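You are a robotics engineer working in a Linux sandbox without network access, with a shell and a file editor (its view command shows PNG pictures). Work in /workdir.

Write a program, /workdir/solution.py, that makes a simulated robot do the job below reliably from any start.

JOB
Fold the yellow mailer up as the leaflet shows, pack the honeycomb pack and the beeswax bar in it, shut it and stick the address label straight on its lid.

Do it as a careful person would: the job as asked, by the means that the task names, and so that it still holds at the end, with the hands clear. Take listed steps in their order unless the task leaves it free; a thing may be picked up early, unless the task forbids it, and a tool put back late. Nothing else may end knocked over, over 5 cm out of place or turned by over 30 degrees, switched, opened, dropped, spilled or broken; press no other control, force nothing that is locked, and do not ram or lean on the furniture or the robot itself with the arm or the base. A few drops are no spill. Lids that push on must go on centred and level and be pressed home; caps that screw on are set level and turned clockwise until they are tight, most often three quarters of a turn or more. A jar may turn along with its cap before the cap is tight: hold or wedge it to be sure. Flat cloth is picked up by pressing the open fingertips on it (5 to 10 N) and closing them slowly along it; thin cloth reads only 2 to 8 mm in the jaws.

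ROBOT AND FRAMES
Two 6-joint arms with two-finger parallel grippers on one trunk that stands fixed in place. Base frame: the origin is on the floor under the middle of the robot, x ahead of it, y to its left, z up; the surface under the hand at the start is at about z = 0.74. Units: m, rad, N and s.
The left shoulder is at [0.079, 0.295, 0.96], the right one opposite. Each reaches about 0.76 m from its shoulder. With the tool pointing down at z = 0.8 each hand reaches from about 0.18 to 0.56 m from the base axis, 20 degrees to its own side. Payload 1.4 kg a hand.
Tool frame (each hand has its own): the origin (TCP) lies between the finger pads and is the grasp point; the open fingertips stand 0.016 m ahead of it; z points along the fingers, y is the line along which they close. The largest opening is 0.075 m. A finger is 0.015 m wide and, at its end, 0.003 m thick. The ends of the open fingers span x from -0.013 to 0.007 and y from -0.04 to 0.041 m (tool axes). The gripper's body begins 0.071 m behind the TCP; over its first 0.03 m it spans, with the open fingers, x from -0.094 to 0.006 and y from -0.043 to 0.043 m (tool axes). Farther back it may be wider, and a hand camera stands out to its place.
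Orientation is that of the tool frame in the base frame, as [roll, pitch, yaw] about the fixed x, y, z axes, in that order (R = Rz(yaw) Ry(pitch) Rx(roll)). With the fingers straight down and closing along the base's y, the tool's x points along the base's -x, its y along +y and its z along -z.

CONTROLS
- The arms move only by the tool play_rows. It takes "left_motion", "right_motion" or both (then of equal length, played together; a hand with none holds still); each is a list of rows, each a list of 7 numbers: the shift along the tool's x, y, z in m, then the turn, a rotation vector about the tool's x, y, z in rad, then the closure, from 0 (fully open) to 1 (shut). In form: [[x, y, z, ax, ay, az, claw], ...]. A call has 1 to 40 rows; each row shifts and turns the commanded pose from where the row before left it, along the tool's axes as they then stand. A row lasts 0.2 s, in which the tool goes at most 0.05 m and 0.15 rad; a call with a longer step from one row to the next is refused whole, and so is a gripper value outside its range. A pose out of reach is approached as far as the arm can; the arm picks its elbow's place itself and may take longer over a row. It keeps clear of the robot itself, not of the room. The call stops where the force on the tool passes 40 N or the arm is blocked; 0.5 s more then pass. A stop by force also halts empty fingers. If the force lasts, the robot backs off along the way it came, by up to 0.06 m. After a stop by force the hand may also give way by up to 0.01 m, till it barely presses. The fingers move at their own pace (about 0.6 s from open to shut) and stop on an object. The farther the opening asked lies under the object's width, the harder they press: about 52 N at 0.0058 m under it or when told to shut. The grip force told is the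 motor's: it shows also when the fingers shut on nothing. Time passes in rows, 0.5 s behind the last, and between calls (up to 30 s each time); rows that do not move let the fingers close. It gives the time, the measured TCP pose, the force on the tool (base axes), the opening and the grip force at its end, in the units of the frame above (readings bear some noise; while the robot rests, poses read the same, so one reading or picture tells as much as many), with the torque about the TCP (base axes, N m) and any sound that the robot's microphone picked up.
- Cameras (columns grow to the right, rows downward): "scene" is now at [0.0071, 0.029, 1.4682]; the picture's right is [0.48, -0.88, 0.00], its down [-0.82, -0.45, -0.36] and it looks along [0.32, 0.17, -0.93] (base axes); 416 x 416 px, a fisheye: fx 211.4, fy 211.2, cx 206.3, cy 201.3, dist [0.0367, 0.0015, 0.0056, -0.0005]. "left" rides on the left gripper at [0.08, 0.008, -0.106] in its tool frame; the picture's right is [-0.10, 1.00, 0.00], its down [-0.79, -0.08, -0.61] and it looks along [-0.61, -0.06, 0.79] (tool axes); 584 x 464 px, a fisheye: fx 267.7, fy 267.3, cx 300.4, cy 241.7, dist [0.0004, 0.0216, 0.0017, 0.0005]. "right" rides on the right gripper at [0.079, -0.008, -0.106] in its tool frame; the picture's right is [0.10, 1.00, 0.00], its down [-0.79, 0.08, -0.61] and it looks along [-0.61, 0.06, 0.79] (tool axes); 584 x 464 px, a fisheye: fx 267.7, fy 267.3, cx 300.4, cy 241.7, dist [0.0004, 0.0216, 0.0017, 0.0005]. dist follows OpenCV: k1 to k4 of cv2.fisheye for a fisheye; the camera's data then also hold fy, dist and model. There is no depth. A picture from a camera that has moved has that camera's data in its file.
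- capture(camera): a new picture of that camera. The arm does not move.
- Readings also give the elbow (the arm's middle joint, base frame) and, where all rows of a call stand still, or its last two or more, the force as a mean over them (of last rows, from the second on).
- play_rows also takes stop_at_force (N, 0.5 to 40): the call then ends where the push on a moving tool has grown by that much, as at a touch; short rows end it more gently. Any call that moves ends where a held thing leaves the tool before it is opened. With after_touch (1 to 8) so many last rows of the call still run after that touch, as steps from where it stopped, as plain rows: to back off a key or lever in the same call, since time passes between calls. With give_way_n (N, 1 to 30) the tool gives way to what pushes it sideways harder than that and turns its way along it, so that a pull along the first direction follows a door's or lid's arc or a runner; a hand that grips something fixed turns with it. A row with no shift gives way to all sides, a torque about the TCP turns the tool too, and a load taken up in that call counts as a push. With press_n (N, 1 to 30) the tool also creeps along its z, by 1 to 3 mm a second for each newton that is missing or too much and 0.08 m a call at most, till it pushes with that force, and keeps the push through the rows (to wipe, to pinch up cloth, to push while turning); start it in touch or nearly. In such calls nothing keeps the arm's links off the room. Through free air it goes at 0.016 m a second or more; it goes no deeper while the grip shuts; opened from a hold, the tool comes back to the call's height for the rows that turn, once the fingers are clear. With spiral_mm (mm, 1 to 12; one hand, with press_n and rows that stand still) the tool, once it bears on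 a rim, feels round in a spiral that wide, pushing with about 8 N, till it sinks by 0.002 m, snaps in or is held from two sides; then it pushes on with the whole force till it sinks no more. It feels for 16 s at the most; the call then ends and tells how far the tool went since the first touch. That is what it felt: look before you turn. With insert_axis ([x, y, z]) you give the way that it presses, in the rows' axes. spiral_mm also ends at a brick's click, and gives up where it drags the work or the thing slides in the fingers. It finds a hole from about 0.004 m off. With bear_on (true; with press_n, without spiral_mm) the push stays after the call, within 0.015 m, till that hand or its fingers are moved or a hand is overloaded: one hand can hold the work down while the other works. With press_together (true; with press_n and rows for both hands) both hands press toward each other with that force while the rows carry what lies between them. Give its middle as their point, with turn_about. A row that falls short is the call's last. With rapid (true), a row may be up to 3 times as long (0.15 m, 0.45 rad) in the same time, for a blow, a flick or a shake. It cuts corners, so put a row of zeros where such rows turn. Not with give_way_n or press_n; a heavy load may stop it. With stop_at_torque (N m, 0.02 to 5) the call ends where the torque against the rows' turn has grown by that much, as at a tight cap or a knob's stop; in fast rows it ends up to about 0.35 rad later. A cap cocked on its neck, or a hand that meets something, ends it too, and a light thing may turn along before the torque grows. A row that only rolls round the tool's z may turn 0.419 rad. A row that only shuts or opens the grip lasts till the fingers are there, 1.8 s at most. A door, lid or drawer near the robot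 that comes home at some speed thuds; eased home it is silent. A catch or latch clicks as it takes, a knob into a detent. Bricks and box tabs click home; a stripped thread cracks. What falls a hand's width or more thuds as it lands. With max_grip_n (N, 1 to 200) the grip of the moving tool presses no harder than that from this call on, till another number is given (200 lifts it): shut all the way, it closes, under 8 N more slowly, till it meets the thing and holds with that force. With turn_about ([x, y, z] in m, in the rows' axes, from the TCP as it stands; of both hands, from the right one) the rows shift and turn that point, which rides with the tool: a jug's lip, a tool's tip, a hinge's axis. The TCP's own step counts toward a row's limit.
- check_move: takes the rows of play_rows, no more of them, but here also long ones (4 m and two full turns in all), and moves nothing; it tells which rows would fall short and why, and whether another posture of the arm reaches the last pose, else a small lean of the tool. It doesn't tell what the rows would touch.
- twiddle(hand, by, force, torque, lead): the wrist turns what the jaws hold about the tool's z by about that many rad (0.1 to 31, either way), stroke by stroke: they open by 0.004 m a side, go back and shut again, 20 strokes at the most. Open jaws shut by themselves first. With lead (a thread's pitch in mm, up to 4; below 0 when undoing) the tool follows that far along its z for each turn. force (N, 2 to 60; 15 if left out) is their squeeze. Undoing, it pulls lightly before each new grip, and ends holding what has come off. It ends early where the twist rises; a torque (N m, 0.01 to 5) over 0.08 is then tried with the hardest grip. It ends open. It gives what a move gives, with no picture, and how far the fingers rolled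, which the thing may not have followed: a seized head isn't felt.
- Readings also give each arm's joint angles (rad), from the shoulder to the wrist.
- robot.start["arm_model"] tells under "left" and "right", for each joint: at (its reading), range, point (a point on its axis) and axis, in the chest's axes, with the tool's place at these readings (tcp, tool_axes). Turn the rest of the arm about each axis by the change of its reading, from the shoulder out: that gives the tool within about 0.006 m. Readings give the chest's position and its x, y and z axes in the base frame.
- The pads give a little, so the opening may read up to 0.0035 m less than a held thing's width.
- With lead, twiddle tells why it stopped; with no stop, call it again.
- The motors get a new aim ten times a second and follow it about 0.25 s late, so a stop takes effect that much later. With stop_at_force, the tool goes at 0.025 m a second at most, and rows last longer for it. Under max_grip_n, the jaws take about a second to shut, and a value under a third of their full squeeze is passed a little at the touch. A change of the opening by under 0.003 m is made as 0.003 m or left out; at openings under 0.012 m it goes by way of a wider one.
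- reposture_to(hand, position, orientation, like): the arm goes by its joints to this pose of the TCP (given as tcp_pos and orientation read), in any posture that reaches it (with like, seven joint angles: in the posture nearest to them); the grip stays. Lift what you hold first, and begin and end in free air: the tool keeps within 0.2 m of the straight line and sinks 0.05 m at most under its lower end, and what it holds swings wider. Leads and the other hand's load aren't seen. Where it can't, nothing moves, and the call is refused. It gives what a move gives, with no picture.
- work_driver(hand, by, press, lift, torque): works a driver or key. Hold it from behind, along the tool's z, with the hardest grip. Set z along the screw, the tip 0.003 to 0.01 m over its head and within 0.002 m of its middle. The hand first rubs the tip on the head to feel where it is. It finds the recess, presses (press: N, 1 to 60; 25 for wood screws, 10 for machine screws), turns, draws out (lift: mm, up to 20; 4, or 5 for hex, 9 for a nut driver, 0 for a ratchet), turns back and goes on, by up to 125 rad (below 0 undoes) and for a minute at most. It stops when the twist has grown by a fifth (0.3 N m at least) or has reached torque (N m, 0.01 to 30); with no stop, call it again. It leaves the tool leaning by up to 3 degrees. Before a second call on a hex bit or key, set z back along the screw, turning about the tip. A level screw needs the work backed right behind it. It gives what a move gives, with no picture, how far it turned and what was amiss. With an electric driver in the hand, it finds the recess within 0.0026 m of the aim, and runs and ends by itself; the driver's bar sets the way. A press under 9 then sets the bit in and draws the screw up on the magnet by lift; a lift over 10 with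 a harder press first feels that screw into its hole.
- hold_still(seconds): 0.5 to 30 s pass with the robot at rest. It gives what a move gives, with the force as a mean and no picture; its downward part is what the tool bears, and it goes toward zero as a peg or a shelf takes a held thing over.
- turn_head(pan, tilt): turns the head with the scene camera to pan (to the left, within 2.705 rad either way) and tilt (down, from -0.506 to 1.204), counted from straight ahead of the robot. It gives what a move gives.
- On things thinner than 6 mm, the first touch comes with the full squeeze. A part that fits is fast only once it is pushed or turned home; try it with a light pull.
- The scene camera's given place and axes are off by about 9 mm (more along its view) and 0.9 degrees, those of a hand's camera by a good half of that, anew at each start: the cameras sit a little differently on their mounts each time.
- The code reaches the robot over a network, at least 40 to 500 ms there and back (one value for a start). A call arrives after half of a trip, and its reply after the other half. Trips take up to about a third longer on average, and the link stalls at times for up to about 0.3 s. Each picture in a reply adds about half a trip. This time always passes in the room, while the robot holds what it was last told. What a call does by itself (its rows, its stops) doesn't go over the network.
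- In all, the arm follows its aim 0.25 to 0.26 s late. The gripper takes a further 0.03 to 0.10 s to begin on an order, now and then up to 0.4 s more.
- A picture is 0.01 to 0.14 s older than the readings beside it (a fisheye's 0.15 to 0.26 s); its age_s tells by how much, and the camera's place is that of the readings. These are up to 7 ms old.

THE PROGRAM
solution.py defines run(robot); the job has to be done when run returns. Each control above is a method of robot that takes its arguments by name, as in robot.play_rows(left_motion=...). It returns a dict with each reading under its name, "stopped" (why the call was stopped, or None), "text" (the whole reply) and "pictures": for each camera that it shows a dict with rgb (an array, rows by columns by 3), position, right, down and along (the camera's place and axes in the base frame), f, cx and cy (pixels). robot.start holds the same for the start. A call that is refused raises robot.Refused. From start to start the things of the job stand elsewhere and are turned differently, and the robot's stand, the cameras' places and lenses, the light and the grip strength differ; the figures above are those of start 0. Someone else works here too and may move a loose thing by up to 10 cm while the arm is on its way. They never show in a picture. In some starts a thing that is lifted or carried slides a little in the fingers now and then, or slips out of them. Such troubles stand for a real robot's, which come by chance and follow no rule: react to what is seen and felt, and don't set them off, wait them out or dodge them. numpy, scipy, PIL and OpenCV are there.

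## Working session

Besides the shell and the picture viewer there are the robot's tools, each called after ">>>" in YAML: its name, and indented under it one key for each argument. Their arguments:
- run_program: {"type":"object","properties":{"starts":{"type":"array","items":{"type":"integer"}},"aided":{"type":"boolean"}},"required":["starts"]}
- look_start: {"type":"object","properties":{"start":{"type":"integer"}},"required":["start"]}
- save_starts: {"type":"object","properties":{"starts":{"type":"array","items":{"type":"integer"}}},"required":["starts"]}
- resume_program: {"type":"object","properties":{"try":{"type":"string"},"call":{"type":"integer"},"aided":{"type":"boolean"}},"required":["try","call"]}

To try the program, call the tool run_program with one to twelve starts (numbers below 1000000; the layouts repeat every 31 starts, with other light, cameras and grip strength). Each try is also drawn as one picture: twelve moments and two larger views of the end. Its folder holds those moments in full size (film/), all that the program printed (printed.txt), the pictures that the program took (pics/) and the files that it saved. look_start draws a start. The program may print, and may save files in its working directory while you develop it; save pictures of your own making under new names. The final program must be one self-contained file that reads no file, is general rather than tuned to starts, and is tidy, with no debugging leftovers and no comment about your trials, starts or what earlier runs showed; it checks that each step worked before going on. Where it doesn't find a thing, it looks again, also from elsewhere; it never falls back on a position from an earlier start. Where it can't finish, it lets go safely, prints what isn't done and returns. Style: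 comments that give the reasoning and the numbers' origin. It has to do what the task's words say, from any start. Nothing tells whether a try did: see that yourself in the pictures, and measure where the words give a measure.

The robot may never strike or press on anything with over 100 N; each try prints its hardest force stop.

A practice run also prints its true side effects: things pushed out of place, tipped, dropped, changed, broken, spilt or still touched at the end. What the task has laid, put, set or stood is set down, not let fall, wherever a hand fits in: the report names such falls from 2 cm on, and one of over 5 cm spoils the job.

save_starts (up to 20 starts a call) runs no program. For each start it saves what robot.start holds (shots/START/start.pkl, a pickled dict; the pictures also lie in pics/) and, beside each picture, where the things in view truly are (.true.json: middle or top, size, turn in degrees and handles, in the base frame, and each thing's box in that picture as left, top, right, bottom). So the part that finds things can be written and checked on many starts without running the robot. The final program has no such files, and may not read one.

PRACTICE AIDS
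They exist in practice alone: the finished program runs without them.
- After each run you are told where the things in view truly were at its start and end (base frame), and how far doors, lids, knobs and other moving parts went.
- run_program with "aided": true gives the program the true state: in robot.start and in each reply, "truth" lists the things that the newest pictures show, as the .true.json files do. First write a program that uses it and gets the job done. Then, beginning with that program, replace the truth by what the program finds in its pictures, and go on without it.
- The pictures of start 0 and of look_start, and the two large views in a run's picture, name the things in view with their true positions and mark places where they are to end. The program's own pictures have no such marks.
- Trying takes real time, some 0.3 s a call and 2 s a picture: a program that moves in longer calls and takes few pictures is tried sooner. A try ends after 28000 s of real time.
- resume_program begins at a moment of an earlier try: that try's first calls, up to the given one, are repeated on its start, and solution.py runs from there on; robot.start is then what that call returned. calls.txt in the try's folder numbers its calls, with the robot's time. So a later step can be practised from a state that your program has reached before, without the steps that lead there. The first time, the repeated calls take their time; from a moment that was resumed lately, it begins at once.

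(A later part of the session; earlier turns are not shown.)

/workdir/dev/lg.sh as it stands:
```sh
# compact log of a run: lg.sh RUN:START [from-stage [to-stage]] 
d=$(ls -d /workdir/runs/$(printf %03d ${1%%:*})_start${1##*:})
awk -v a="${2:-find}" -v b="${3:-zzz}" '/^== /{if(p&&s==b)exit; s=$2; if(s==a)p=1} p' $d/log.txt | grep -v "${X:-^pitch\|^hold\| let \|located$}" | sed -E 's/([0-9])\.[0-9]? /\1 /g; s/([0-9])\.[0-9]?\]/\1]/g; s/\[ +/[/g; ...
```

```bash
cd /workdir/dev; sed -n 1,470p p_job.py
```

```text
# ======== The steps

# Card creeps under load: in this many seconds a fold that is held has set as far as it will.
SETTLE = 7.0
# friction of card on the table
SLIDING = 0.5


def sprung(angle):
    """Where a crease comes to rest after a fold to this angle. A right angle thus takes a fold of about 160 degrees."""
    return max(0.6 * (angle - 13), 0)


def chain(side, *angles):
    """The angles of a side's three creases."""
    return {f"{side} {name}": angle for name, angle in zip(("outer", "top", "inner"), angles)}


# a side that is locked, one that has been rolled but has sprung open, and one that lies flat
LOCKED, LOOSE, FLAT = (90, 90, 90), (52, 42, 66), (0, 0, 0)
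# How a side is curled up: x and z of the inner fingertip, the hand's lean, its opening and its push. The tip lifts the
# edge and goes up the outer wall. Over the top the jaws open, so that it rides down the inner wall while the outer
# finger keeps the outer wall upright.
CURL = [(205, 19, 35, 0, 2), (194, 34, 35, 0, 2), (178, 47, 35, 0, 2),
        (150, 66, 38, 0), (120, 77, 40, 15), (98, 78, 40, 35), (79, 73, 32, 58),
        (64, 62, 18, 70), (60, 50, 6, 70), (60, 40, 0, 58), (60, 31, 0, 43), (61, 24, 0, 39), (73, 15, 0, 27)]
# A side that has sprung open is taken from above. The outer finger sets the outer wall upright before the inner one
# comes down.
RECURL = [(75, 83, 45, 75), (62, 70, 43, 57, 3), (60, 52, 22, 47, 1.5), (60, 40, 8, 44)]


class Job(Worker):
    """The steps of the job. Places on the mailer are in its own axes, in mm."""

    def __init__(self, robot):
        super().__init__(robot)
        self.stations, self.route = {}, None
        # the farthest that the lid and the tuck flap have been folded
        self.most = {"lid": 0, "tuck": 0}
        # where the right hand tries for the middle of the right wall's rim, the likeliest place first
        self.rims = [94.5, 98.5, 90.5, 102.5, 86.5]

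    def steps(self):
        """The ears are folded while the walls beside them leave room for a hand; the order is otherwise the
        leaflet's."""
        step = lambda action, *args, states=(): partial(self.attempt, partial(action, *args), *states)
        fold = lambda panel, *action: step(*action, states=[{panel: angle} for angle in (90, 45, 20, 0)])
        failures = [{"back": back, **chain("left", *side)}
                    for back, side in ((46, LOOSE), (46, FLAT), (20, FLAT), (0, FLAT))]
        return [("find the things", self.survey),
                ("slide the blank into reach", self.prepare),
                ("fold the right back ear", fold("right back ear", self.back_ear, "right")),
                ("fold the front wall", fold("front", self.front)),
                ("fold the left front ear", fold("left front ear", self.front_ear, "left")),
                ("fold the left back ear", fold("left back ear", self.back_ear, "left")),
                ("fold the right front ear", fold("right front ear", self.front_ear, "right")),
                ("raise the back wall and lock the left side",
                 partial(self.lock, self.left_wall, {"back": 90, **chain("left", *LOCKED)}, *failures)),
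                ("lock the right side",
                 partial(self.lock, self.right_wall, *[chain("right", *side) for side in (LOCKED, LOOSE, FLAT)])),
                ("press the sides home", step(self.seat)),
                ("pack the goods", self.pack),
                ("fold the wings", self.wings),
                ("fold the tuck flap", step(self.tuck)),
                ("shut the lid", step(self.close)),
                ("turn the box for the label", self.turn_box),
                ("stick the label on", self.label)]

    def attempt(self, action, *states):
        """Do a step, look at the outcome, and try again if need be. states: how the card is to stand, and how else it
        may."""
        for _ in range(4):
            try:
                action()
                trouble = None
            except Upset as upset:
                trouble = upset
            self.look(*states)
            if states[0].items() <= self.box.angles.items() if states else trouble is None:
                return
            print("RETRY", trouble, states and {name: self.box.angles[name] for name in states[0]})  # dev
        raise Unfinished(trouble or "the card springs back")

    def lock(self, action, *states):
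        """Only the clicks of its two tabs tell a side that is locked from one that merely stands."""
        clicks = self.rig.clicks
        for _ in range(3):
            self.attempt(action, *states)
            if self.rig.clicks >= clicks + 2:
                return
        print("A side stands, but its tabs were not heard to click.")

    # ---- making room

    def survey(self):
        """Find everything, and choose the mailer's places for the flat work, the right side's roll and the lid."""
        for hand in HANDS:
            self.rig.anchor(hand)
        self.rig.robot.turn_head(pan=0, tilt=1.2)
        self.calibrate(8)
        view = self.look()
        for name in THINGS:
            self.find(name, view)
        self.table = table = Table(view, [self.box, *self.things.values()])
        fixed, loose = [self.things["feeder"], self.things["label"]], [self.things[name] for name in GOODS]
        # both hands reach all folds with the mailer 0.39 to 0.44 m ahead; the left hand does most at the lid
        flat = table.station(FLAT_WORK, fixed, loose, (0.4, 0), (0.03, 0.08))
        self.stations = {"flat": flat, "roll": table.station(ROLL_WORK, fixed, [], (flat.x, flat.y), (0.03, 0.05)),
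                         "lid": table.station(LID_WORK, fixed, [], (0.39, 0.07), (0.02, 0.02))}
        self.route = Route(table, fixed, loose, flat)
        self.planned(view)  # dev

    def prepare(self):
        """The errors of the readings change with the posture, so they are measured once more where the work is done."""
        self.attempt(partial(self.bring, 0.008, 2.5))
        self.calibrate(6)

    def asides(self, name, used):
        """Places for one of the goods, best first, clear of the others and of some cells (used: the distance from
        them). Most kinds of grip reach it 0.31 to 0.43 m from the left shoulder and at least 0.36 m ahead, with its
        length pointing at that shoulder."""
        thing, shoulder = self.things[name], self.arms["left"].point[0, :2]
        room = np.minimum.reduce([used - 0.07, self.table.clearance(self.besides(name)) - 0.08,
                                  self.table.inside - 0.065, np.zeros_like(used)])
        reach = np.maximum(np.abs(np.linalg.norm(RASTER - shoulder, axis=2) - 0.37) - 0.06, 0)
        way = np.linalg.norm(RASTER - [thing.x, thing.y], axis=2)
        cost = 20 * (reach - 2 * room) + 6 * np.maximum(0.36 - RASTER[..., 0], 0) + way
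        for _ in range(16):
            place = RASTER.reshape(-1, 2)[cost.argmin()]
            yield Thing(*place, np.degrees(np.arctan2(*(place - shoulder)[::-1])), thing.size)
            cost[np.linalg.norm(RASTER - place, axis=2) < 0.03] = np.inf

    def clear_way(self):
        """Goods that lie where the blank or the hands have to go are set down farther out."""
        used = [body for box in self.route.poses(self.box) for body in box.bodies()]
        used += [placed(work, box)
                 for work, box in zip((FLAT_WORK[len(BLANK):], ROLL_WORK, LID_WORK), self.stations.values())]
        used = distance(fill(used))
        for name in sorted(GOODS, key=lambda name: -self.things[name].y):
            clear = lambda thing: look_up(used, thing.points()).min() > 0.012
            if not clear(self.things[name]):
                goal = next(self.asides(name, used))
                self.shift(name, lambda: goal, lambda thing: clear(thing) or near(thing, goal, 0.015, 180))

    def bring(self, metres=0.025, degrees=6):
        """Slide the blank to its station, stroke by stroke, unless it lies that near it."""
        for _ in range(14):
            self.clear_way()
            if near(self.box, self.stations["flat"], metres, degrees):
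                return
            poses = self.route.poses(self.box)
            # the rest of the way in equal strokes of up to 60 degrees or 18 cm
            strokes = np.ceil((len(poses) - 1) / 6)
            self.drag(poses[:int(np.ceil((len(poses) - 1) / strokes)) + 1])
            self.look()
            # a close hit leaves the most room, but is not worth more than a few strokes
            if len(poses) == 2:
                metres, degrees = min(metres * 1.5, 0.025), min(degrees * 1.5, 6)
        raise Unfinished("the blank could not be slid into place")

    def drag(self, poses, force=8.0):
        """Slide the blank through some poses. One hand's fingertips cannot turn it, so both hands press, far apart."""
        tracks = np.array([placed(self.box.spots(), box) for box in poses])
        free = self.table.clearance([self.things["feeder"], self.things["label"]])
        spare = np.minimum(look_up(self.table.inside, tracks).min(0) - 0.02, look_up(free, tracks).min(0) - 0.09)
        cost = {}
        for hand, arm in self.arms.items():
            # an upright hand works from 0.27 to 0.46 m from its shoulder; farther out it has to lean
            reach = np.linalg.norm((tracks - arm.point[0])[..., :2], axis=2)
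            short = np.minimum.reduce([spare, reach.min(0) - 0.27, tracks[..., 0].min(0) - 0.28, spare * 0])
            cost[hand] = np.maximum(reach.max(0) - 0.46, 0) ** 2 * 8 - 10 * short
        between = (tracks[:, :, None, 1] - tracks[:, None, :, 1]).min(0)
        score = np.minimum(between, 0.22) - 0.1 * between - cost["left"][:, None] - cost["right"]
        paths = {}
        for hand, spot in zip(HANDS, np.unravel_index(np.argmax(score), score.shape)):
            room, turns = self.room(hand, beside=[]), [tool(SIGN[hand] * Y, -X, 15, pitch) for pitch in range(0, 51, 3)]
            paths[hand] = [room.best((Aim(p, R, 1, corner(R)) for R in turns),
                                     lambda aim: [aim.but(push=-UP * force), aim.but(UP * 0.02)])
                           for p in tracks[:, spot]]
        for hand in HANDS:
            self.travel(hand, paths[hand][0].but(UP * 0.02))
        if self.moved():
            return
        self.rig.move({hand: [path[0].but(-UP * 0.002), path[0].but(push=-UP * force)]
                       for hand, path in paths.items()}, step=0.01)

        def pull(a, b):
            # The soft arms would trail by a centimetre or two, so friction is fed forward. Not all of it, though:
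            # to fall short is mended by going on, while to overshoot would start a swing to and fro.
            way = (b.p - a.p) / max(np.linalg.norm(b.p - a.p), 0.002)
            return b.but(push=(0.7 * SLIDING * way - UP) * force)

        self.rig.move({hand: [pull(a, b) for a, b in zip(path, path[1:])]
                       for hand, path in paths.items()}, step=0.012, rest=1)
        self.box = goal = poses[-1]
        self.show("dragged", *HANDS)  # dev
        # the card creeps under the fingertips and falls a tenth behind; on the last stroke the hands go on by what is
        # missing
        ends = {hand: path[-1] for hand, path in paths.items()}
        last = near(goal, self.stations["flat"], 0.001, 0.1)
        for limits in ((0.03, 12), (0.018, 7), (0.012, 5)) if last else ():
            # if the miss is large or does not shrink, the fingertips are slipping, and a new stroke does better
            seen = self.glance(self.eyes.view())
            if not seen or near(self.box, goal, 0.004, 1.2) or not near(self.box, goal, *limits):
                break
            farther = {hand: aim.but(p=goal.p(*self.box.local(aim.p))) for hand, aim in ends.items()}
            if any(self.arms[hand].posture(aim) is None for hand, aim in farther.items()):
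                break
            self.rig.move({hand: [pull(ends[hand], aim)] for hand, aim in farther.items()}, step=0.008, rest=1)
            self.box, ends = goal, farther
        self.rig.move({hand: [aim.but(push=-UP * force), aim, aim.but(UP * 0.03)] for hand, aim in ends.items()})

    # ---- folds that begin flat on the table

    def hold(self, hand, spots, work, folds=()):
        """Pin the card to the table at one of some spots, leaning so as to leave room for the other hand's aims (work)
        and for the card on its way (folds). 18 N give the card a hold of 9 N on the table."""
        poses = self.pressing(hand, [self.box.p(*spot, CARD) for spot in spots])
        # a later spot in the list counts as 8 degrees more of lean
        ranked = sorted(((np.degrees(np.arccos(-aim.R[2, 2])) + 8 * k, aim) for aims in poses
                         for k, aim in enumerate(aims)), key=lambda pair: pair[0])
        aim = self.room(hand, folds, work).best([aim for _, aim in ranked],
                                                lambda aim: [aim.but(push=-UP * 24), aim.but(UP * 0.02)])
        print("hold", self.box.local(aim.p), aim.R[:, 2], aim.R[:, 0])  # dev
        self.travel(hand, aim.but(UP * 0.02))
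        self.confirm()
        self.press(hand, aim, 18)
        # a leaning fingertip takes the card along by some millimetres as it comes to bear
        self.glance(self.eyes.view())

    def against(self, hand, *path, **options):
        """Push along the table while the hand that holds the card pushes back as hard, so that the card stays put."""
        other = self.arms[OTHER[hand]].aim
        back = [other.but(push=np.r_[-aim.push[:2], other.push[2]]) for aim in path]
        self.rig.move({hand: path, OTHER[hand]: back}, **options)

    def swing(self, hand, name, hinge, camera, least, marks):
        """Gives aims for the outer finger of the half open hand along an arc about a crease that lies on the table.
        They push toward the crease (push) and round it (drive). The hand is pitched just enough to reach the arc's
        marks."""

        def arc(pitch, angle, radius, push=0.0, lean=10, opening=30, drive=0.0):
            out = self.box.R @ [*PANELS[name][2], 0]
            R = tool(-out, self.box.R @ camera, lean, pitch)
            c, s = np.cos(np.radians(angle)), np.sin(np.radians(angle))
            along, normal = out * c + UP * s, out * s - UP * c
            p = self.box.p(*hinge, CARD / 2) + (along * radius + normal * CARD / 2) / 1000
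            return Aim(p, R, claw(opening), fingertip(R, out, opening), -along * push - normal * drive)

        room = self.room(hand, beside=[], but=[name])
        return partial(arc, room.best(range(least, 51, 3), lambda pitch: [arc(pitch, *mark) for mark in marks]))

    def crack(self, hand, arc, length, top, push):
        """A flat panel leaves no gap for a finger. Its edge is lifted by friction, which sets the crease by about 10
        degrees. Gives the table's height as the finger has felt it."""
        arm, start = self.arms[hand], arc(0, length + 8)
        self.travel(hand, start.but(UP * 0.025))
        for deep in (0.0035, 0.005, 0.0065):
            self.rig.go(hand, start.but(UP * 0.02), start.but(UP * 0.012), step=0.006)
            level = self.touch(hand, start)
            # the finger stays on the table while the push grows, or it would ride over the edge
            self.against(hand, start.but(level - UP * deep),
                         *[arc(0, length - 1, push).but(level - UP * deep * part) for part in (1, 0.85, 0.7, 0.55)])
            self.show("pushed", hand, OTHER[hand])  # dev
            self.against(hand, arc(0, length - 1, push).but(level),
                         *[arc(a, length - 1, push).but(level + UP * (0.001 + a / 12000))
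                           for a in np.linspace(5, top, 7)])
            self.show("cracked", hand)  # dev
            # with no edge to bear on, the push carries the finger on sideways, by 2.5 mm or more for each newton
            level_push = arm.aim.push * [1, 1, 0]
            slipped = (arm.where() - arm.aim.p) @ level_push > 0.0014 * level_push @ level_push
            self.against(hand, arc(top, length + 7).but(level), arc(top / 2, length + 9).but(level))
            if not slipped:
                break
        return level

    def over_fold(self, hand, name, arc, radius, angle, drive=0, force=None):
        """The finger, once under a panel, takes it over the top and lets it come back. If it is to bear down with some
        force at the end, each newton that is missing there stands for 1.2 degrees that are missing."""
        path = [arc(a, radius, 0, np.clip(32 - a / 5, 10, 20), 30, drive) for a in np.linspace(60, angle, 9)]
        self.against(hand, arc(48, radius - 1, 1, 20, 30, drive), *path, step=0.012)
        self.show("folded", hand)  # dev
        if force and self.arms[hand].force[2] < force:
            self.against(hand, arc(angle + min(1.2 * (force - self.arms[hand].force[2]), 9), radius, 0, 10, 30, drive),
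                         rest=1)
            self.show("farther", hand)  # dev
        self.rig.wait(SETTLE)
        self.against(hand, *[arc(a, radius + 2) for a in np.linspace(angle - 10, 70, 5)], step=0.02)
        self.rig.go(hand, self.arms[hand].aim.but(UP * 0.03))
        self.box.angles[name] = 90

    def back_ear(self, side):
        """Crack the ear's crease, get a finger under the ear and fold it over, while the other hand pins the floor."""
        self.bring()
        # the finger works 12 mm short of the ear's end, which leaves room for the errors of the readings
        s, name, length, radius, angle = SIGN[side], side + " back ear", 53.8, 42, 157
        marks = [(0, length + 7, 0, 20), (45, radius, 0, 20), (90, radius), (130, radius), (angle, radius)]
        arc, level = self.swing(side, name, (s * 94.7, 82), -Y, 10, marks), np.zeros(3)
        self.hold(OTHER[side], [(-s * 55, 25), (-s * 70, 30)], [arc(*mark) for mark in marks],
                  [{name: a} for a in np.linspace(0, angle, 16)])
        if self.box.angles[name] == 0:
            # an upright blade meets the edge with its whole end, which grips best
            level = self.crack(side, self.swing(side, name, (s * 94.7, 82), -Y, 0, [(0, length + 9), (42, length)]),
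                               length, 42, 9)
        else:
            self.travel(side, arc(0, length + 12, 0, 20).but(UP * 0.03))
        self.rig.go(side, arc(0, length + 5, 0, 20).but(level + UP * 0.002), step=0.008, rest=1)
        self.against(side, *[arc(a, length - 4 - a / 4, 3.5, 20).but(level + UP * 0.002)
                             for a in range(0, 37, 6)], step=0.01)
        self.show("raised", side)  # dev
        self.over_fold(side, name, arc, radius, angle)

    def crack_side(self, side):
        """The finger takes the inner wall's edge between its two tabs. A push of over 9 N would buckle the innermost
        crease first; that would then take all of the roll, and the tabs would stay short of the floor."""
        s, marks = SIGN[side], [(0, 70), (60, 61)]
        if self.box.angles[side + " top"] == 0:
            arc = self.swing(side, side + " inner", (s * 157, -7), -Y, 0, marks)
            self.hold(OTHER[side], [(-s * 20, 0), (-s * 40, 0)], [arc(*mark) for mark in marks])
            self.crack(side, arc, 61, 60, 8.6)
            self.rig.go(side, self.arms[side].aim.but(UP * 0.02))
            self.box.angles[side + " top"] = 10
            self.show("let", side)  # dev
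            self.look()

    def on_ear(self, side, back, pitch, opening):
        """The hand astride a back ear that is folded in, with the back wall at some angle."""
        name = side + " back ear"
        p = self.box.on(name, (SIGN[side] * 130.7, 93, 0), {"back": back, name: 90})[0]
        return Aim(p, self.box.R @ tool(X, -Y, 0, pitch), claw(opening))

    def least_pitch(self, side):
        """The least pitch with which a hand reaches its back ear."""
        room = self.room(side, beside=[], but=PANELS)
        return room.best(range(0, 31, 3), lambda pitch: [self.on_ear(side, self.box.angles["back"], pitch, 30)])

    def crack_front(self):
        """The front wall's crease is too stiff for a lift by friction. So the left hand pins the wall to the table,
        and the right hand swings all the rest of the blank up by an ear."""
        pitch, angle = self.least_pitch("right"), 42
        hinge, turn = lambda: self.box.p(0, -59, CARD / 2), lambda a: rot(self.box.R @ X * np.radians(a))
        tipped = lambda *angles: [self.on_ear("right", 0, pitch, 0).turned(hinge(), turn(a))
                                  for a in np.linspace(*angles)]
        self.hold("left", [(-15, -81)], tipped(0, angle, 3),
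                  [(placed(FACES["floor"], self.box) - hinge()) @ turn(angle + 5).T + hinge()])
        self.pinch("right", self.on_ear("right", 0, pitch, 30))
        pin = self.arms["left"].aim.but(push=np.zeros(3))
        self.rig.go("right", *tipped(0, angle, 13), step=0.012, rest=12)
        self.show("tipped", "left", "right")  # dev
        # the pin goes before the blank is laid back, or the crease would be bent flat again
        self.rig.go("right", *tipped(angle, 20, 4), step=0.02)
        self.rig.go("left", pin, pin.but(UP * 0.035))
        self.rig.go("right", *tipped(20, 0, 4), step=0.015)
        self.box.angles["front"] = 20
        self.let_go("right")
        self.look()

    def front(self):
        """Crack the front wall's crease, get a finger under the wall and fold it over."""
        self.bring()
        if self.box.angles["front"] == 0:
            self.crack_front()
            self.bring()
        radius, angle = 45.5, 152
        marks = [(0, 64, 0, 25, 50), (0, radius, 0, 25, 50), (45, radius, 0, 20),
                 (90, radius), (130, radius), (angle, radius)]
        arc = self.swing("left", "front", (-62, -59), -X, 18, marks)
        self.hold("right", [(40, 22), (60, 22)], [arc(*mark) for mark in marks],
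                  [{"front": a} for a in np.linspace(0, angle, 16)])
        self.travel("left", arc(*marks[0]).but(UP * 0.029))
        self.rig.go("left", arc(*marks[0]).but(UP * 0.004), step=0.01)
        self.against("left", arc(0, radius + 2, 1, 25, 50).but(UP * 0.004), step=0.008)
        self.against("left", *[arc(a, radius, 3, 25 - a / 8, 50 - a / 2, min(a / 5, 3)).but(UP * 0.003)
                               for a in range(0, 37, 6)], step=0.01)
        self.show("raised", "left")  # dev
        # The crease yields at about 180 N mm, which is 4 N at the finger. Near the end the ears meet the floor, and 16
        # N take the wall to 142 degrees; it then rests at 85. With less, the ears would stand too high for the sides to
        # be rolled over them.
        self.over_fold("left", "front", arc, radius, angle, 4, 16)

    def front_ear(self, side):
        """The ear stands in the air, so the hand pinches it and turns it with the wrist. The wall is held a little
        short of upright, which keeps the ear's lower edge off the floor."""
        self.bring()
        s, name, last = SIGN[side], side + " front ear", 156

        def aim(angle, opening=0):
            p, R = self.box.on(name, (s * 130.7, -96, 0), {"front": 87, name: angle})
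            x, z = R[:, 0] * -s, R[:, 1]
            return Aim(p, np.c_[x, cross(z, x), z], claw(opening))

        # the wrist's range may not reach back to the ear's angle; the closing jaws then turn the ear the first bit
        now = self.box.angles[name] - 3
        astride = lambda angle: aim(angle, 45).but(p=aim(now).p)
        first = self.room(side, beside=[], but=[name, "front"]).best(np.arange(now, now + 43, 3),
                                                                     lambda angle: [astride(angle)])
        work = [astride(first)] + [aim(angle, 15) for angle in np.linspace(30, last, 13)]
        self.hold(OTHER[side], [(-s * 40, 22), (-s * 60, 22)], work, [{name: 45}, {name: 90}])
        self.pinch(side, astride(first), shut=aim(first))
        for angles in ((first, 90), (90, last)):
            self.rig.go(side, *[aim(angle) for angle in np.linspace(*angles, 7)], step=0.01, turn=0.14)
            self.show("ear", side)  # dev
            self.check_pinch(side)
            self.box.angles[name] = sprung(angles[1])
        self.rig.wait(SETTLE)
        self.rig.go(side, *[aim(angle) for angle in np.linspace(last, 90, 6)], step=0.015, turn=0.14)
        self.box.angles[name] = 90
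        self.let_go(side, 0.03)

    # ---- the side walls

    def raise_back(self):
        """A pinch is rigid and the wrist tilts only so far, so the hands take turns at the ears. The right one ends
        holding."""
        box, rest = self.box, 90 - self.box.angles["back"]
        # each turn takes a hand from its least pitch to 52 degrees at the most
        turns = 1
        if rest >= 52 - self.least_pitch("right"):
            turns = max(2, int(np.ceil(rest / (52 - max(map(self.least_pitch, HANDS))))))
        turn, side = rest / turns, HANDS[turns % 2]
        # the blade's sloping edge must stay off the lid
        first = max(47 - turn, *map(self.least_pitch, HANDS[-turns:]))
        for _ in range(turns):
            back = box.angles["back"]
            self.pinch(side, self.on_ear(side, back, first, 30))
            self.stow(OTHER[side])
            self.rig.go(side, *[self.on_ear(side, back + b, first + b, 0).but(push=-UP * 5)
                                for b in np.linspace(0, turn, 9)], step=0.012)
            box.angles["back"] = back + turn
            self.show("up", side)  # dev
            self.check_pinch(side)
            side = OTHER[side]
        # An ear may slide in the fingers. A wall that stays short would hold the ears too high for the side to be
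        # rolled over them.
        if self.glance(self.eyes.view()) and self.seeming["back"] < 87:
            hinge, aim = self.box.p(0, 59, CARD / 2), self.arms["right"].aim
            # after 11 degrees more, the hand's body would be down at the table
            more = np.radians(np.linspace(0, min(90 - self.seeming["back"], 11), 4))
            self.rig.go("right", *[aim.turned(hinge, rot(self.box.R @ X * b)) for b in more], step=0.008)
            self.show("topped", "right")  # dev

    def roll(self, side):
        """Curl a side's three panels up and over the ears, and squeeze them till the tabs click into the floor's
        slots."""
        s, arm, holder, clicks = SIGN[side], self.arms[side], self.arms[OTHER[side]], self.rig.clicks
        # the other hand, which pinches the far side, presses the box down and twists so as to press this side down too
        self.rig.go(OTHER[side], holder.aim.but(R=rot(self.box.R @ Y * s * 0.06) @ holder.aim.R, push=-UP * 10), rest=1)
        self.show("bear", OTHER[side])  # dev
        self.glance(self.eyes.view())
        held, inward = holder.where(), self.box.R @ (-s * X)

        def aim(x, z, lean, opening, push=0):
            # the box goes along with the soft hand that holds it; its first 3 mm spring back at once
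            drift = (holder.where() - held) * [1, 1, 0]
            drift *= 1.3 * max(1 - 0.003 / (np.linalg.norm(drift) + 1e-9), 0)
            R = self.box.R @ tool(-s * X, -Y, lean, 30)
            return Aim(self.box.p(s * x, -14, z) + drift, R, claw(opening),
                       fingertip(R, inward, opening), inward * push)

        if self.box.angles[side + " outer"]:
            self.travel(side, aim(110, 118, 45, 75))
            parts = [RECURL[:2], RECURL[2:] + CURL[10:]]
        else:
            self.travel(side, aim(232, 34, 35, 0))
            self.rig.go(side, aim(229, 14, 35, 0), step=0.008)
            # the edge stands only 6 to 10 mm high, so the fingertips skim the table; their lowest corner is 1.7 mm
            # under the aim
            level = self.touch(side, aim(229, 1.7, 35, 0))
```

```bash
cd /workdir/dev; ./lg.sh 72:1010 rbe lfe | cut -c1-200 | head -70; ./lg.sh 72:1029 seat seat | cut -c1-200
```

```text
== rbe 210 106 271
63 touch l:[-71 29 0] lag[-1 -0 6] F[-1 0 6] w0 g42
64 press l:[-72 29 -2] lag[-2 -1 -0] F[-1 -2 21] w0 g42
 look (414,71,-91) err(-0.4,-0.3,0.2) found0.84 moved(-0,-0,-0)
68 touch r:[155 82 -1] lag[-0 0 6] F[-1 5 8]
69 pushed r:[143 85 1] lag[-4 3 2] F[8 3 0] w30 g4 l:[-66 29 -1] lag[3 -1 -0] F[-9 2 20] w0 g42
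70 cracked r:[130 85 38] lag[-4 3 -2] F[2 8 5] w30 g3 Rbe=43
73 raised r:[122 82 25] lag[-5 0 -0] F[2 -1 -1] Rbe=50
74 folded r:[56 83 21] lag[-0 1 2] F[6 -7 0] Rbe=152
 states [5 0 -16 -21 -19]
 look (414,71,-91) err(-0.1,0.5,0.5) found0.95 moved(1,0,-0)
80 done Rbe=90
== front 263 129 325
83 touch l:[-16 -82 0] lag[-1 -1 5] F[-4 -5 18] w0 g43
84 press l:[-18 -86 -1] lag[-3 -5 -1] F[-0 2 18] w0 g43
 look (414,70,-91) err(-0.1,0.1,0.4) found0.81 moved(0,-0,-0)
87 pinched r:[95 93 39] lag[0 0 2] F[1 -2 2] w2 g58
88 tipped l:[-18 -86 -0] lag[-3 -5 -1] F[-0 -0 18] w0 g43 r:[94 29 127] lag[-0 0 -2] F[-2 4 -2] w2 g58 M(0,-17,0) tilt39 front=39 back=2
 look (416,72,-91) err(-0.2,-0.6,0.3) found0.97 moved(-1,2,-0)
98 touch r:[57 26 0] lag[-2 4 5] F[2 -3 6] w0 g45 M(-3,4,-0) front=18 back=0
99 press r:[62 19 -6] lag[2 -2 -4] F[-3 4 12] w0 g44 M(-2,3,-0)
100 more r:[63 17 -9] lag[3 -4 -7] F[-5 5 21] w0 g44 M(-2,3,-0)
 look (418,74,-91) err(-0.9,-0.8,0.2) found0.73 moved(-2,3,-0)
stopped: stopped in row 3 (right hand): the force on the tool passed its limit at 40 N (the readings are from after the stop); the commanded pose is now the measured one []
 states [5 -120 -53 0 -11]
 look (425,76,-93) err(0.0,-0.6,0.1) found0.94 moved(-1,8,-2)
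RETRY a hand has met something in its way {'front': 20}
114 touch r:[57 24 0] lag[-2 2 6] F[2 -1 5] M(-3,4,-0)
115 press r:[61 17 -6] lag[1 -4 -4] F[-2 4 15] M(-3,4,-0)
116 more r:[62 16 -7] lag[2 -5 -6] F[-2 3 19] M(-3,4,-0)
 look (428,79,-93) err(-0.4,-1.4,0.3) found0.72 moved(-3,4,-0)
120 raised l:[-61 -89 31] lag[0 6 1] F[-1 -3 -5] w32 g2 M(1,2,-1) front=47
121 folded l:[-60 -19 27] lag[1 -0 4] F[-1 -6 15] M(1,3,-1) front=141 Lfe=-11 Rfe=-11
122 farther l:[-60 -18 26] lag[1 0 3] F[-0 -4 12] M(1,3,-1) front=143 Lfe=-18 Rfe=-18
 states [5 0 -42 -108 -140]
 look (429,78,-94) err(-0.7,-0.9,0.2) found0.94 moved(1,2,-1) Lfe0/-9 Rfe0/-9
128 done front=85 Lfe=-9 Rfe=-9
== lfe 411 187 487
131 touch r:[55 24 0] lag[-4 2 6] F[1 -2 3] M(-1,2,-0)
132 press r:[62 19 -7] lag[2 -2 -5] F[-3 3 14] M(-0,2,-0)
stopped: stopped in row 3 (right hand): the force on the tool passed its limit at 40 N (the readings are from after the stop); the commanded pose is now the measured one []
 states [5 0 0 0 0]
 look (430,79,-94) err(-0.2,-1.4,0.3) found0.96 moved(-0,2,-0) Lfe0/-9 Rfe0/-9
RETRY a hand has met something in its way {'left front ear': 0.0}
141 touch r:[56 24 1] lag[-3 2 6] F[2 -1 5] M(-1,2,-0)
142 press r:[61 18 -7] lag[1 -3 -5] F[-4 4 14] M(-1,2,-0)
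143 more r:[63 17 -9] lag[3 -4 -8] F[-3 4 19] M(-0,1,-0)
 look (430,80,-94) err(-0.2,-1.4,0.5) found0.76 moved(-0,1,-0) Lfe0/-9 Rfe0/-9
146 pinched l:[-129 -63 38] lag[0 -0 0] F[-0 -0 3] w2 g58 M(1,2,-0) Lfe=-4
147 ear l:[-96 -26 40] lag[-1 -1 0] F[-2 1 -1] w2 g58 M(1,2,-0) front=87 Lfe=88
148 ear l:[-63 -45 39] lag[-1 0 0] F[-1 5 0] w2 g58 M(1,1,-0) Lfe=155
 states [5 0 0 0 -0]
 look (430,79,-94) err(-0.1,-1.4,0.2) found0.97 moved(1,2,-0) Rfe0/-9
155 done front=85 Lfe=90
== seat 828 364 1007
280 pinched l:[-103 -35 25] lag[-8 -15 -8] F[-1 -1 1] w8 g51 M(-7,-3,-2) Li=98
281 carried l:[-100 -35 26] lag[-6 -15 -7] F[2 3 1] w8 g51 M(-3,-2,-2)
 look (388,74,-92) err(2.8,0.9,0.7) found0.88 moved(-3,-2,-2) Lt90/81 Rt90/81
286 touch l:[-107 -19 56] lag[-15 -15 -0] F[-0 -4 17] M(-10,-0,1) tilt9 Lt=95 Li=86
287 press l:[-115 -28 46] lag[-23 -24 -9] F[-4 0 17] M(-29,-4,9) tilt38
 look (387,46,-93) err(1.5,1.8,0.5) found0.88 moved(24,-1,-2) Rt90/81
RETRY the mailer is not where it was ()
stopped: stopped in row 3 (left hand): the force on the tool passed its limit at 53 N (the readings are from after the stop); the commanded pose is now the measured one []
 look (407,38,-93) err(1.6,-0.4,0.2) found0.92 moved(7,19,-1) Rt90/81
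RETRY a hand has met something in its way ()
302 pinched l:[-95 -19 35] lag[-0 0 1] F[-0 -2 0] w8 g50 front=91
303 carried l:[-90 -15 35] lag[3 4 1] F[2 2 1] w8 g51 M(6,5,-0) tilt1 Lt=94 Li=87
 look (394,66,-91) err(2.2,-0.4,0.8) found0.93 moved(5,4,-1) Rt90/81
309 touch l:[-92 -5 57] lag[-0 -1 4] F[1 -4 12] M(-2,0,-0)
310 press l:[-92 -7 54] lag[-0 -3 -1] F[0 -2 22] M(-3,0,-0) tilt1
315 touch r:[92 -3 59] lag[0 0 6] F[1 -3 11] M(-3,0,-0) Ri=97
316 press r:[91 -5 56] lag[-0 -1 -1] F[-1 -1 21] M(-3,0,-0) Rt=90 Ri=89
 look (394,66,-91) err(2.8,0.4,0.7) found0.90 moved(-3,0,-1)
318 done M(-3,-0,-1)
```

```bash
cd /workdir/dev; sed -n 470,716p p_job.py; X='^pitch' ./lg.sh 72:1010 front lfe | grep hold; grep "^hold" /workdir/runs/072_start1010/log.txt
```

```text
            level = self.touch(side, aim(229, 1.7, 35, 0))
            self.rig.go(side, aim(228, 3, 35, 0).but(level), aim(212, 3, 35, 0, 2).but(level), step=0.008)
            self.show("under", side)  # dev
            parts = [CURL[:3], CURL[3:7], CURL[7:]]
        for part in parts:
            self.rig.go(side, *[aim(*at) for at in part], step=0.008)
            self.show(str(part[-1][:2]), side, OTHER[side])  # dev
        for z, grip, force in ((10, 7, 18), (8, 9, 20), (16, 14, 25)):
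            # only a pinch low down brings the tabs over the slots; three layers of card then read under 10.5 mm
            self.rig.go(side, aim(76, z + 1, 0, 26), aim(94.5, z, 0, 0), step=0.004, rest=3, max_grip_n=200)
            self.show("shut", side)  # dev
            if 0.005 < arm.width < 0.0105 and not self.spoil(side):  # dev
            #final if 0.005 < arm.width < 0.0105:
                # a light grip lets the fingers slide, and they wipe the inner wall down into the slots
                self.rig.go(side, aim(94.5, z, 0, 0), rest=2, max_grip_n=grip)
                self.rig.go(side, aim(94.5, 4, 0, 0).but(push=arm.aim.R[:, 2] * force), step=0.004, rest=2)
                self.show("wiped", side)  # dev
                self.rig.go(side, aim(94.5, 6, 0, 0))
            if self.rig.clicks >= clicks + 2 or arm.width < 0.005:
                break
        state = LOCKED if self.rig.clicks > clicks else FLAT if arm.width < 0.005 else LOOSE
        self.box.angles.update(chain(side, *state))
        self.rig.go(side, aim(82, 7, 0, 25), rest=2, max_grip_n=200)
        self.rig.go(side, aim(82, 75, 0, 25), rest=1)

    def left_wall(self):
        """The back wall would spring back, so it is held till the left side has locked its ear in."""
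        self.bring()
        self.crack_side("left")
        self.raise_back()
        self.roll("left")

    def on_wall(self, box):
        """The left hand astride the locked left wall."""
        return Aim(box.p(-94.5, -20, 34), box.R @ tool(X, -Y, 0, 30), claw(35))

    def slide(self, station="lid", metres=0.025, degrees=6):
        """Unless the box is that near a station, pinch its left wall and slide it there."""
        goal = self.stations[station]
        if not near(self.box, goal, metres, degrees):
            self.pinch("left", self.on_wall(self.box), 0.045)
            self.rig.go("left", self.on_wall(goal).but(claw=1), step=0.012, turn=0.05, rest=1)
            self.box = self.box.at(goal.x, goal.y, goal.yaw)
            self.show("carried", "left")  # dev
            self.look()

    def right_wall(self):
        """The hand needs more room for this than for the flat work, so the box may first have to get away from the
        feeder."""
        self.slide("roll", 0.012, 3)
        self.crack_side("right")
        self.pinch("left", self.on_wall(self.box), 0.045)
        self.roll("right")

    def seat(self):
        """The tabs click 1 mm before they are all the way in. The fingers' straight ends, set across a rim, press it
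        level. The hand leans away from the lid, or its wrist would come down on the tuck flap."""
        self.slide()
        for hand, s in SIGN.items():
            turns = [self.box.R @ tool(Y, s * X, lean, pitch) for pitch in (0, 5, 10) for lean in (15, 20)]
            aim = self.room(hand).best((Aim(self.box.p(s * 92, -4, 61), R, 1) for R in turns),
                                       lambda aim: [aim.but(UP * 0.015)])
            self.travel(hand, aim.but(UP * 0.015))
            self.confirm()
            self.press(hand, aim, 18)
            self.stow(hand)

    # ---- the goods

    def grips(self, thing, opening):
        """Ways to hold a thing across its width, by pitch and by the side the camera is on."""
        return {(pitch, way): Aim(thing.p(0, 0, 7), rz(thing.yaw) @ tool(Y, way * X, 0, pitch),
                                  claw(opening), TIP + [0.006, 0, 0])
                for pitch in range(0, 41, 8) for way in (1, -1)}

    def nudge(self, name, goal):
        """Draw a thing that no grip reaches toward a goal, with a fingertip on its top."""
        thing = self.things[name]
        top, wanted = thing.p(0, 0, thing.size[2]), thing.at(goal.x, goal.y, 0).p(0, 0, thing.size[2])
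        end = wanted
        if thing.base == TABLE:
            free = np.minimum(self.table.clearance([self.box, *self.besides(name)]), self.table.inside)
            cramped = lambda p: max(0.05 - look_up(free, np.linspace(top, p, 8)[3:]).min(), 0)
            end = min((top + rz(turn) @ X * far for turn in range(0, 360, 15) for far in (0.05, 0.08, 0.11)),
                      key=lambda p: np.linalg.norm(p - wanted) + 5 * cramped(p))
        paths = self.pressing("left", [top + UP * 0.025, top, end, end + UP * 0.025])
        over, start, stop, off = self.room("left", but=[name]).best(paths)
        self.travel("left", over)
        self.press("left", start, 5)
        push = 5 * (SLIDING * unit(end - top) - UP)
        self.rig.go("left", start.but(push=push), stop.but(push=push), stop.but(push=-UP * 5), stop, off, step=0.012)
        self.things[name] = thing.at(*end[:2], thing.yaw)
        self.show("nudged", "left")  # dev

    def over(self, thing):
        """How high a thing is carried at its place: just off the table, or clear of the box's rim."""
        return UP * (0.015 if thing.base == TABLE else 0.072)

    def pair(self, name, start, goal, least=0.3):
        """The kinds of grip that take a thing from a start and put it level at a goal, or None if no two have that much
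        room."""
        takes, puts = self.grips(start, 75), self.grips(goal, start.size[1] + 10)
        with contextlib.suppress(Upset):
            return self.room("left", but=[name]).best(
                ((a, b) for a in takes for b in puts if a[0] == b[0]),
                lambda pair: [takes[pair[0]], puts[pair[1]], takes[pair[0]].but(UP * 0.045),
                              puts[pair[1]].but(self.over(goal))], least)

    def take(self, name, grip):
        """Pick a thing up. 25 N hold it well and do not crush it."""
        arm, thing = self.arms["left"], self.things[name]
        print("grip", grip)  # dev
        # a last look from just above, since the thing may have been moved meanwhile
        self.travel("left", self.grips(thing, 75)[grip].but(UP * 0.03 + self.over(thing)), rest=1)
        seen = self.spot(self.eyes.view("left"), name, 0.04) if thing.base == TABLE else thing
        if seen is None or not near(seen, thing, 0.02, 15, 180):
            raise Upset(f"the {name} is not where it was")
        seen.yaw = thing.yaw + (seen.yaw - thing.yaw + 90) % 180 - 90
        take = self.grips(seen, 75)[grip]
        self.rig.go("left", take.but(UP * 0.04), take, step=0.012, rest=1)
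        self.rig.go("left", take.but(claw=1), rest=5, max_grip_n=25)
        self.show("taken", "left")  # dev
        if not 12 < arm.width * 1000 < THINGS[name][0][1] + 3:
            self.rig.go("left", take, take, take, take.but(UP * 0.045), step=0.015, max_grip_n=200)
            raise Upset(f"the fingers have missed the {name}")
        arm.load, self.origins["left"] = (seen.points() - take.tip()) @ take.R + TIP, arm.aim
        del self.things[name]
        self.rig.go("left", arm.aim.but(self.over(thing)), step=0.012)

    def put(self, name, goal, grip):
        """Set the carried thing down. The jaws open by only 11 mm, since the box leaves little room."""
        arm = self.arms["left"]
        put = self.grips(goal, min(arm.width * 1000 + 11, 75))[grip]

        def check():
            self.show("carrying", "left")  # dev
            if arm.width < 0.012:
                arm.load = Arm.load
                raise Upset(f"the {name} has slipped out of the fingers")

        check()
        self.travel("left", put.but(self.over(goal), claw=1))
        self.confirm()
        check()
        self.rig.go("left", put.but(UP * 0.012, claw=1), step=0.015)
        self.rig.go("left", put.but(claw=1), step=0.005, rest=1)
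        arm.load, self.things[name] = Arm.load, goal
        self.show("down", "left")  # dev
        self.rig.go("left", put, rest=2, max_grip_n=200)
        self.rig.go("left", put.but(UP * 0.015 + self.over(goal)), step=0.015)

    def shift(self, name, goal, good):
        """Take a thing to goal() till its place is good. If no grip suits both places, it is set down at a third on the
        way."""
        spare = grips = None
        for _ in range(10):
            thing = self.things.get(name)
            if thing and good(thing):
                return
            try:
                if thing:
                    spare, grips = None, self.pair(name, thing, goal())
                    if not grips:
                        # it will lie some millimetres off that place, so the place should have room to spare
                        spares = [place for place in self.asides(name, distance(fill(self.box.bodies())))
                                  if not near(place, thing, 0.02, 10, 180)]
                        spare = next((place for least in (0.7, 0.3)
                                      for place in spares if self.pair(name, place, goal(), least)), spares[0])
                        grips = self.pair(name, thing, spare)
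                    if grips:
                        self.take(name, grips[0])
                    else:
                        self.nudge(name, spare if thing.base == TABLE else goal())
                if grips:
                    self.put(name, spare or goal(), grips[1])
            except Upset as upset:
                print("Trying again:", upset)
            view = self.look()
            if not len(self.arms["left"].load):
                self.find(name, view)
        raise Unfinished(f"the {name} could not be moved")

    def pack(self):
        """The goods lie side by side, lengthwise from front to back. The pack goes first, to the far side."""
        slot = lambda name, x: Thing(*self.box.p(x, 4, 0)[:2], self.box.yaw + 90, THINGS[name][0], FLOOR)

        def good(thing, alone=False):
            # clear of where the wings and the tuck flap come down; the first thing has to leave one half of the floor
            # free
            x, y, _ = np.transpose([self.box.local(p) for p in thing.bodies()[0]])
            central = min(x.max(), -x.min()) > 10
            return thing.base == FLOOR and np.abs(x).max() < 84 and y.min() > -53 and not (alone and central)

        self.shift("pack", partial(slot, "pack", 29), partial(good, alone=True))
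        self.attempt(self.slide)
        self.shift("bar", partial(slot, "bar", -40 * np.sign(self.box.local(self.things["pack"].p(0, 0, 0))[0])), good)
        for name in GOODS:
            del self.things[name]

    # ---- the lid

    def on_lid(self, side, x, y, z, opening):
        """The hand comes from its own side, with the blades' sloping edges about upright, astride the plane of the
        upright lid."""
        return Aim(self.box.p(SIGN[side] * x, y, z), self.box.R @ tool(Y, SIGN[side] * X, 0, 50),
                   claw(opening), TIP - [0.006, 0, 0])

    def wing(self, side):
        """The front finger goes round the wing's crease; the other then lies behind the lid, and the jaws finish the
        fold."""
        self.slide()
        box, s, holder = self.box, SIGN[side], OTHER[side]

        def aim(angle, force=0.0, reach=35):
            c, n = np.cos(np.radians(angle)), np.sin(np.radians(angle))
            y = 59 - reach * n - CARD / 2
            opening = min(55, 59 + CARD / 2 - y + (167 - angle) / 3.5)
            push = box.R @ [-s * n, -c, 0] * force
            return self.on_lid(side, 87 + reach * c, y + opening / 2, 136, opening).but(push=push)

        def both(*path):
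            # the hand that pinches the lid's top takes up the push and its moment
            grip = self.arms[holder].aim
            back = [grip.but(push=-aim.push, twist=cross(aim.push, aim.p - grip.p)) for aim in path]
            self.rig.move({side: path, holder: back}, step=0.008)
            self.show("wing", side)  # dev

        # just under the lid's top, so that the finger passes well over a wing that is folded already
        self.pinch(holder, self.on_lid(holder, 48, 59, 165, 40), 0.075)
        self.travel(side, aim(-16, 0, 75))
        self.rig.go(side, aim(-35, 0, 43), step=0.015)
        both(aim(-12, 1.5), *[aim(angle, 3) for angle in (8, 35, 65, 95, 120, 140)], aim(155, 2), aim(167, 0, 34))
        # if friction has kept the finger near the crease, the jaws have to shut farther for the same angle
        if s * box.local(self.arms[side].where())[0] > 61:
            both(aim(172.5, 0, 34))
        self.rig.wait(4)
        both(aim(150, 0, 31), aim(125, 0, 30), aim(100, 0, 30), aim(60, 0, 33), aim(30, 0, 60))
        box.angles[side + " wing"] = 90
        self.let_go(holder, 0.075)

    def wings(self):
        """A wing that is short of a right angle would land on the rim, so one that looks so is folded again."""
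        for side in HANDS[::-1] * 3:
            name = side + " wing"
            if self.seeming[name] < 89.5:
                self.attempt(partial(self.wing, side), *[{name: angle} for angle in (90, 45, 20, 0)])

hold [-15 -81 2] [0 -0 -0] [-0 -0 -0]
hold [60 22 2] [0 0 -0] [-0 0 -0]
hold [60 22 2] [0 0 -0] [-0 0 -0]
hold [60 22 2] [0 0 -0] [-0 0 -0]
hold [60 22 2] [0 0 -0] [-0 0 -0]
hold [-70.   30.    2.6] [ 0.  0. -1.] [-0.9 -0.3  0. ]
hold [-15.  -81.    2.6] [ 0.3 -0.1 -0.9] [-0.9 -0.4 -0.2]
hold [60.  22.   2.6] [ 0.5  0.4 -0.8] [-0.9  0.2 -0.4]
hold [60.  22.   2.6] [ 0.5  0.4 -0.8] [-0.9  0.2 -0.4]
hold [60.  22.   2.6] [ 0.5  0.6 -0.6] [-0.9  0.3 -0.4]
hold [60.  22.   2.6] [ 0.5  0.6 -0.6] [-0.9  0.3 -0.4]
hold [55.  25.   2.6] [ 0.5  0.2 -0.8] [-0.9  0.1 -0.5]
hold [-40.   22.    2.6] [ 0.1 -0.7 -0.8] [-0.8  0.4 -0.4]
hold [20.  -0.   2.6] [ 0.   0.3 -1. ] [-1.  0.  0.]
```

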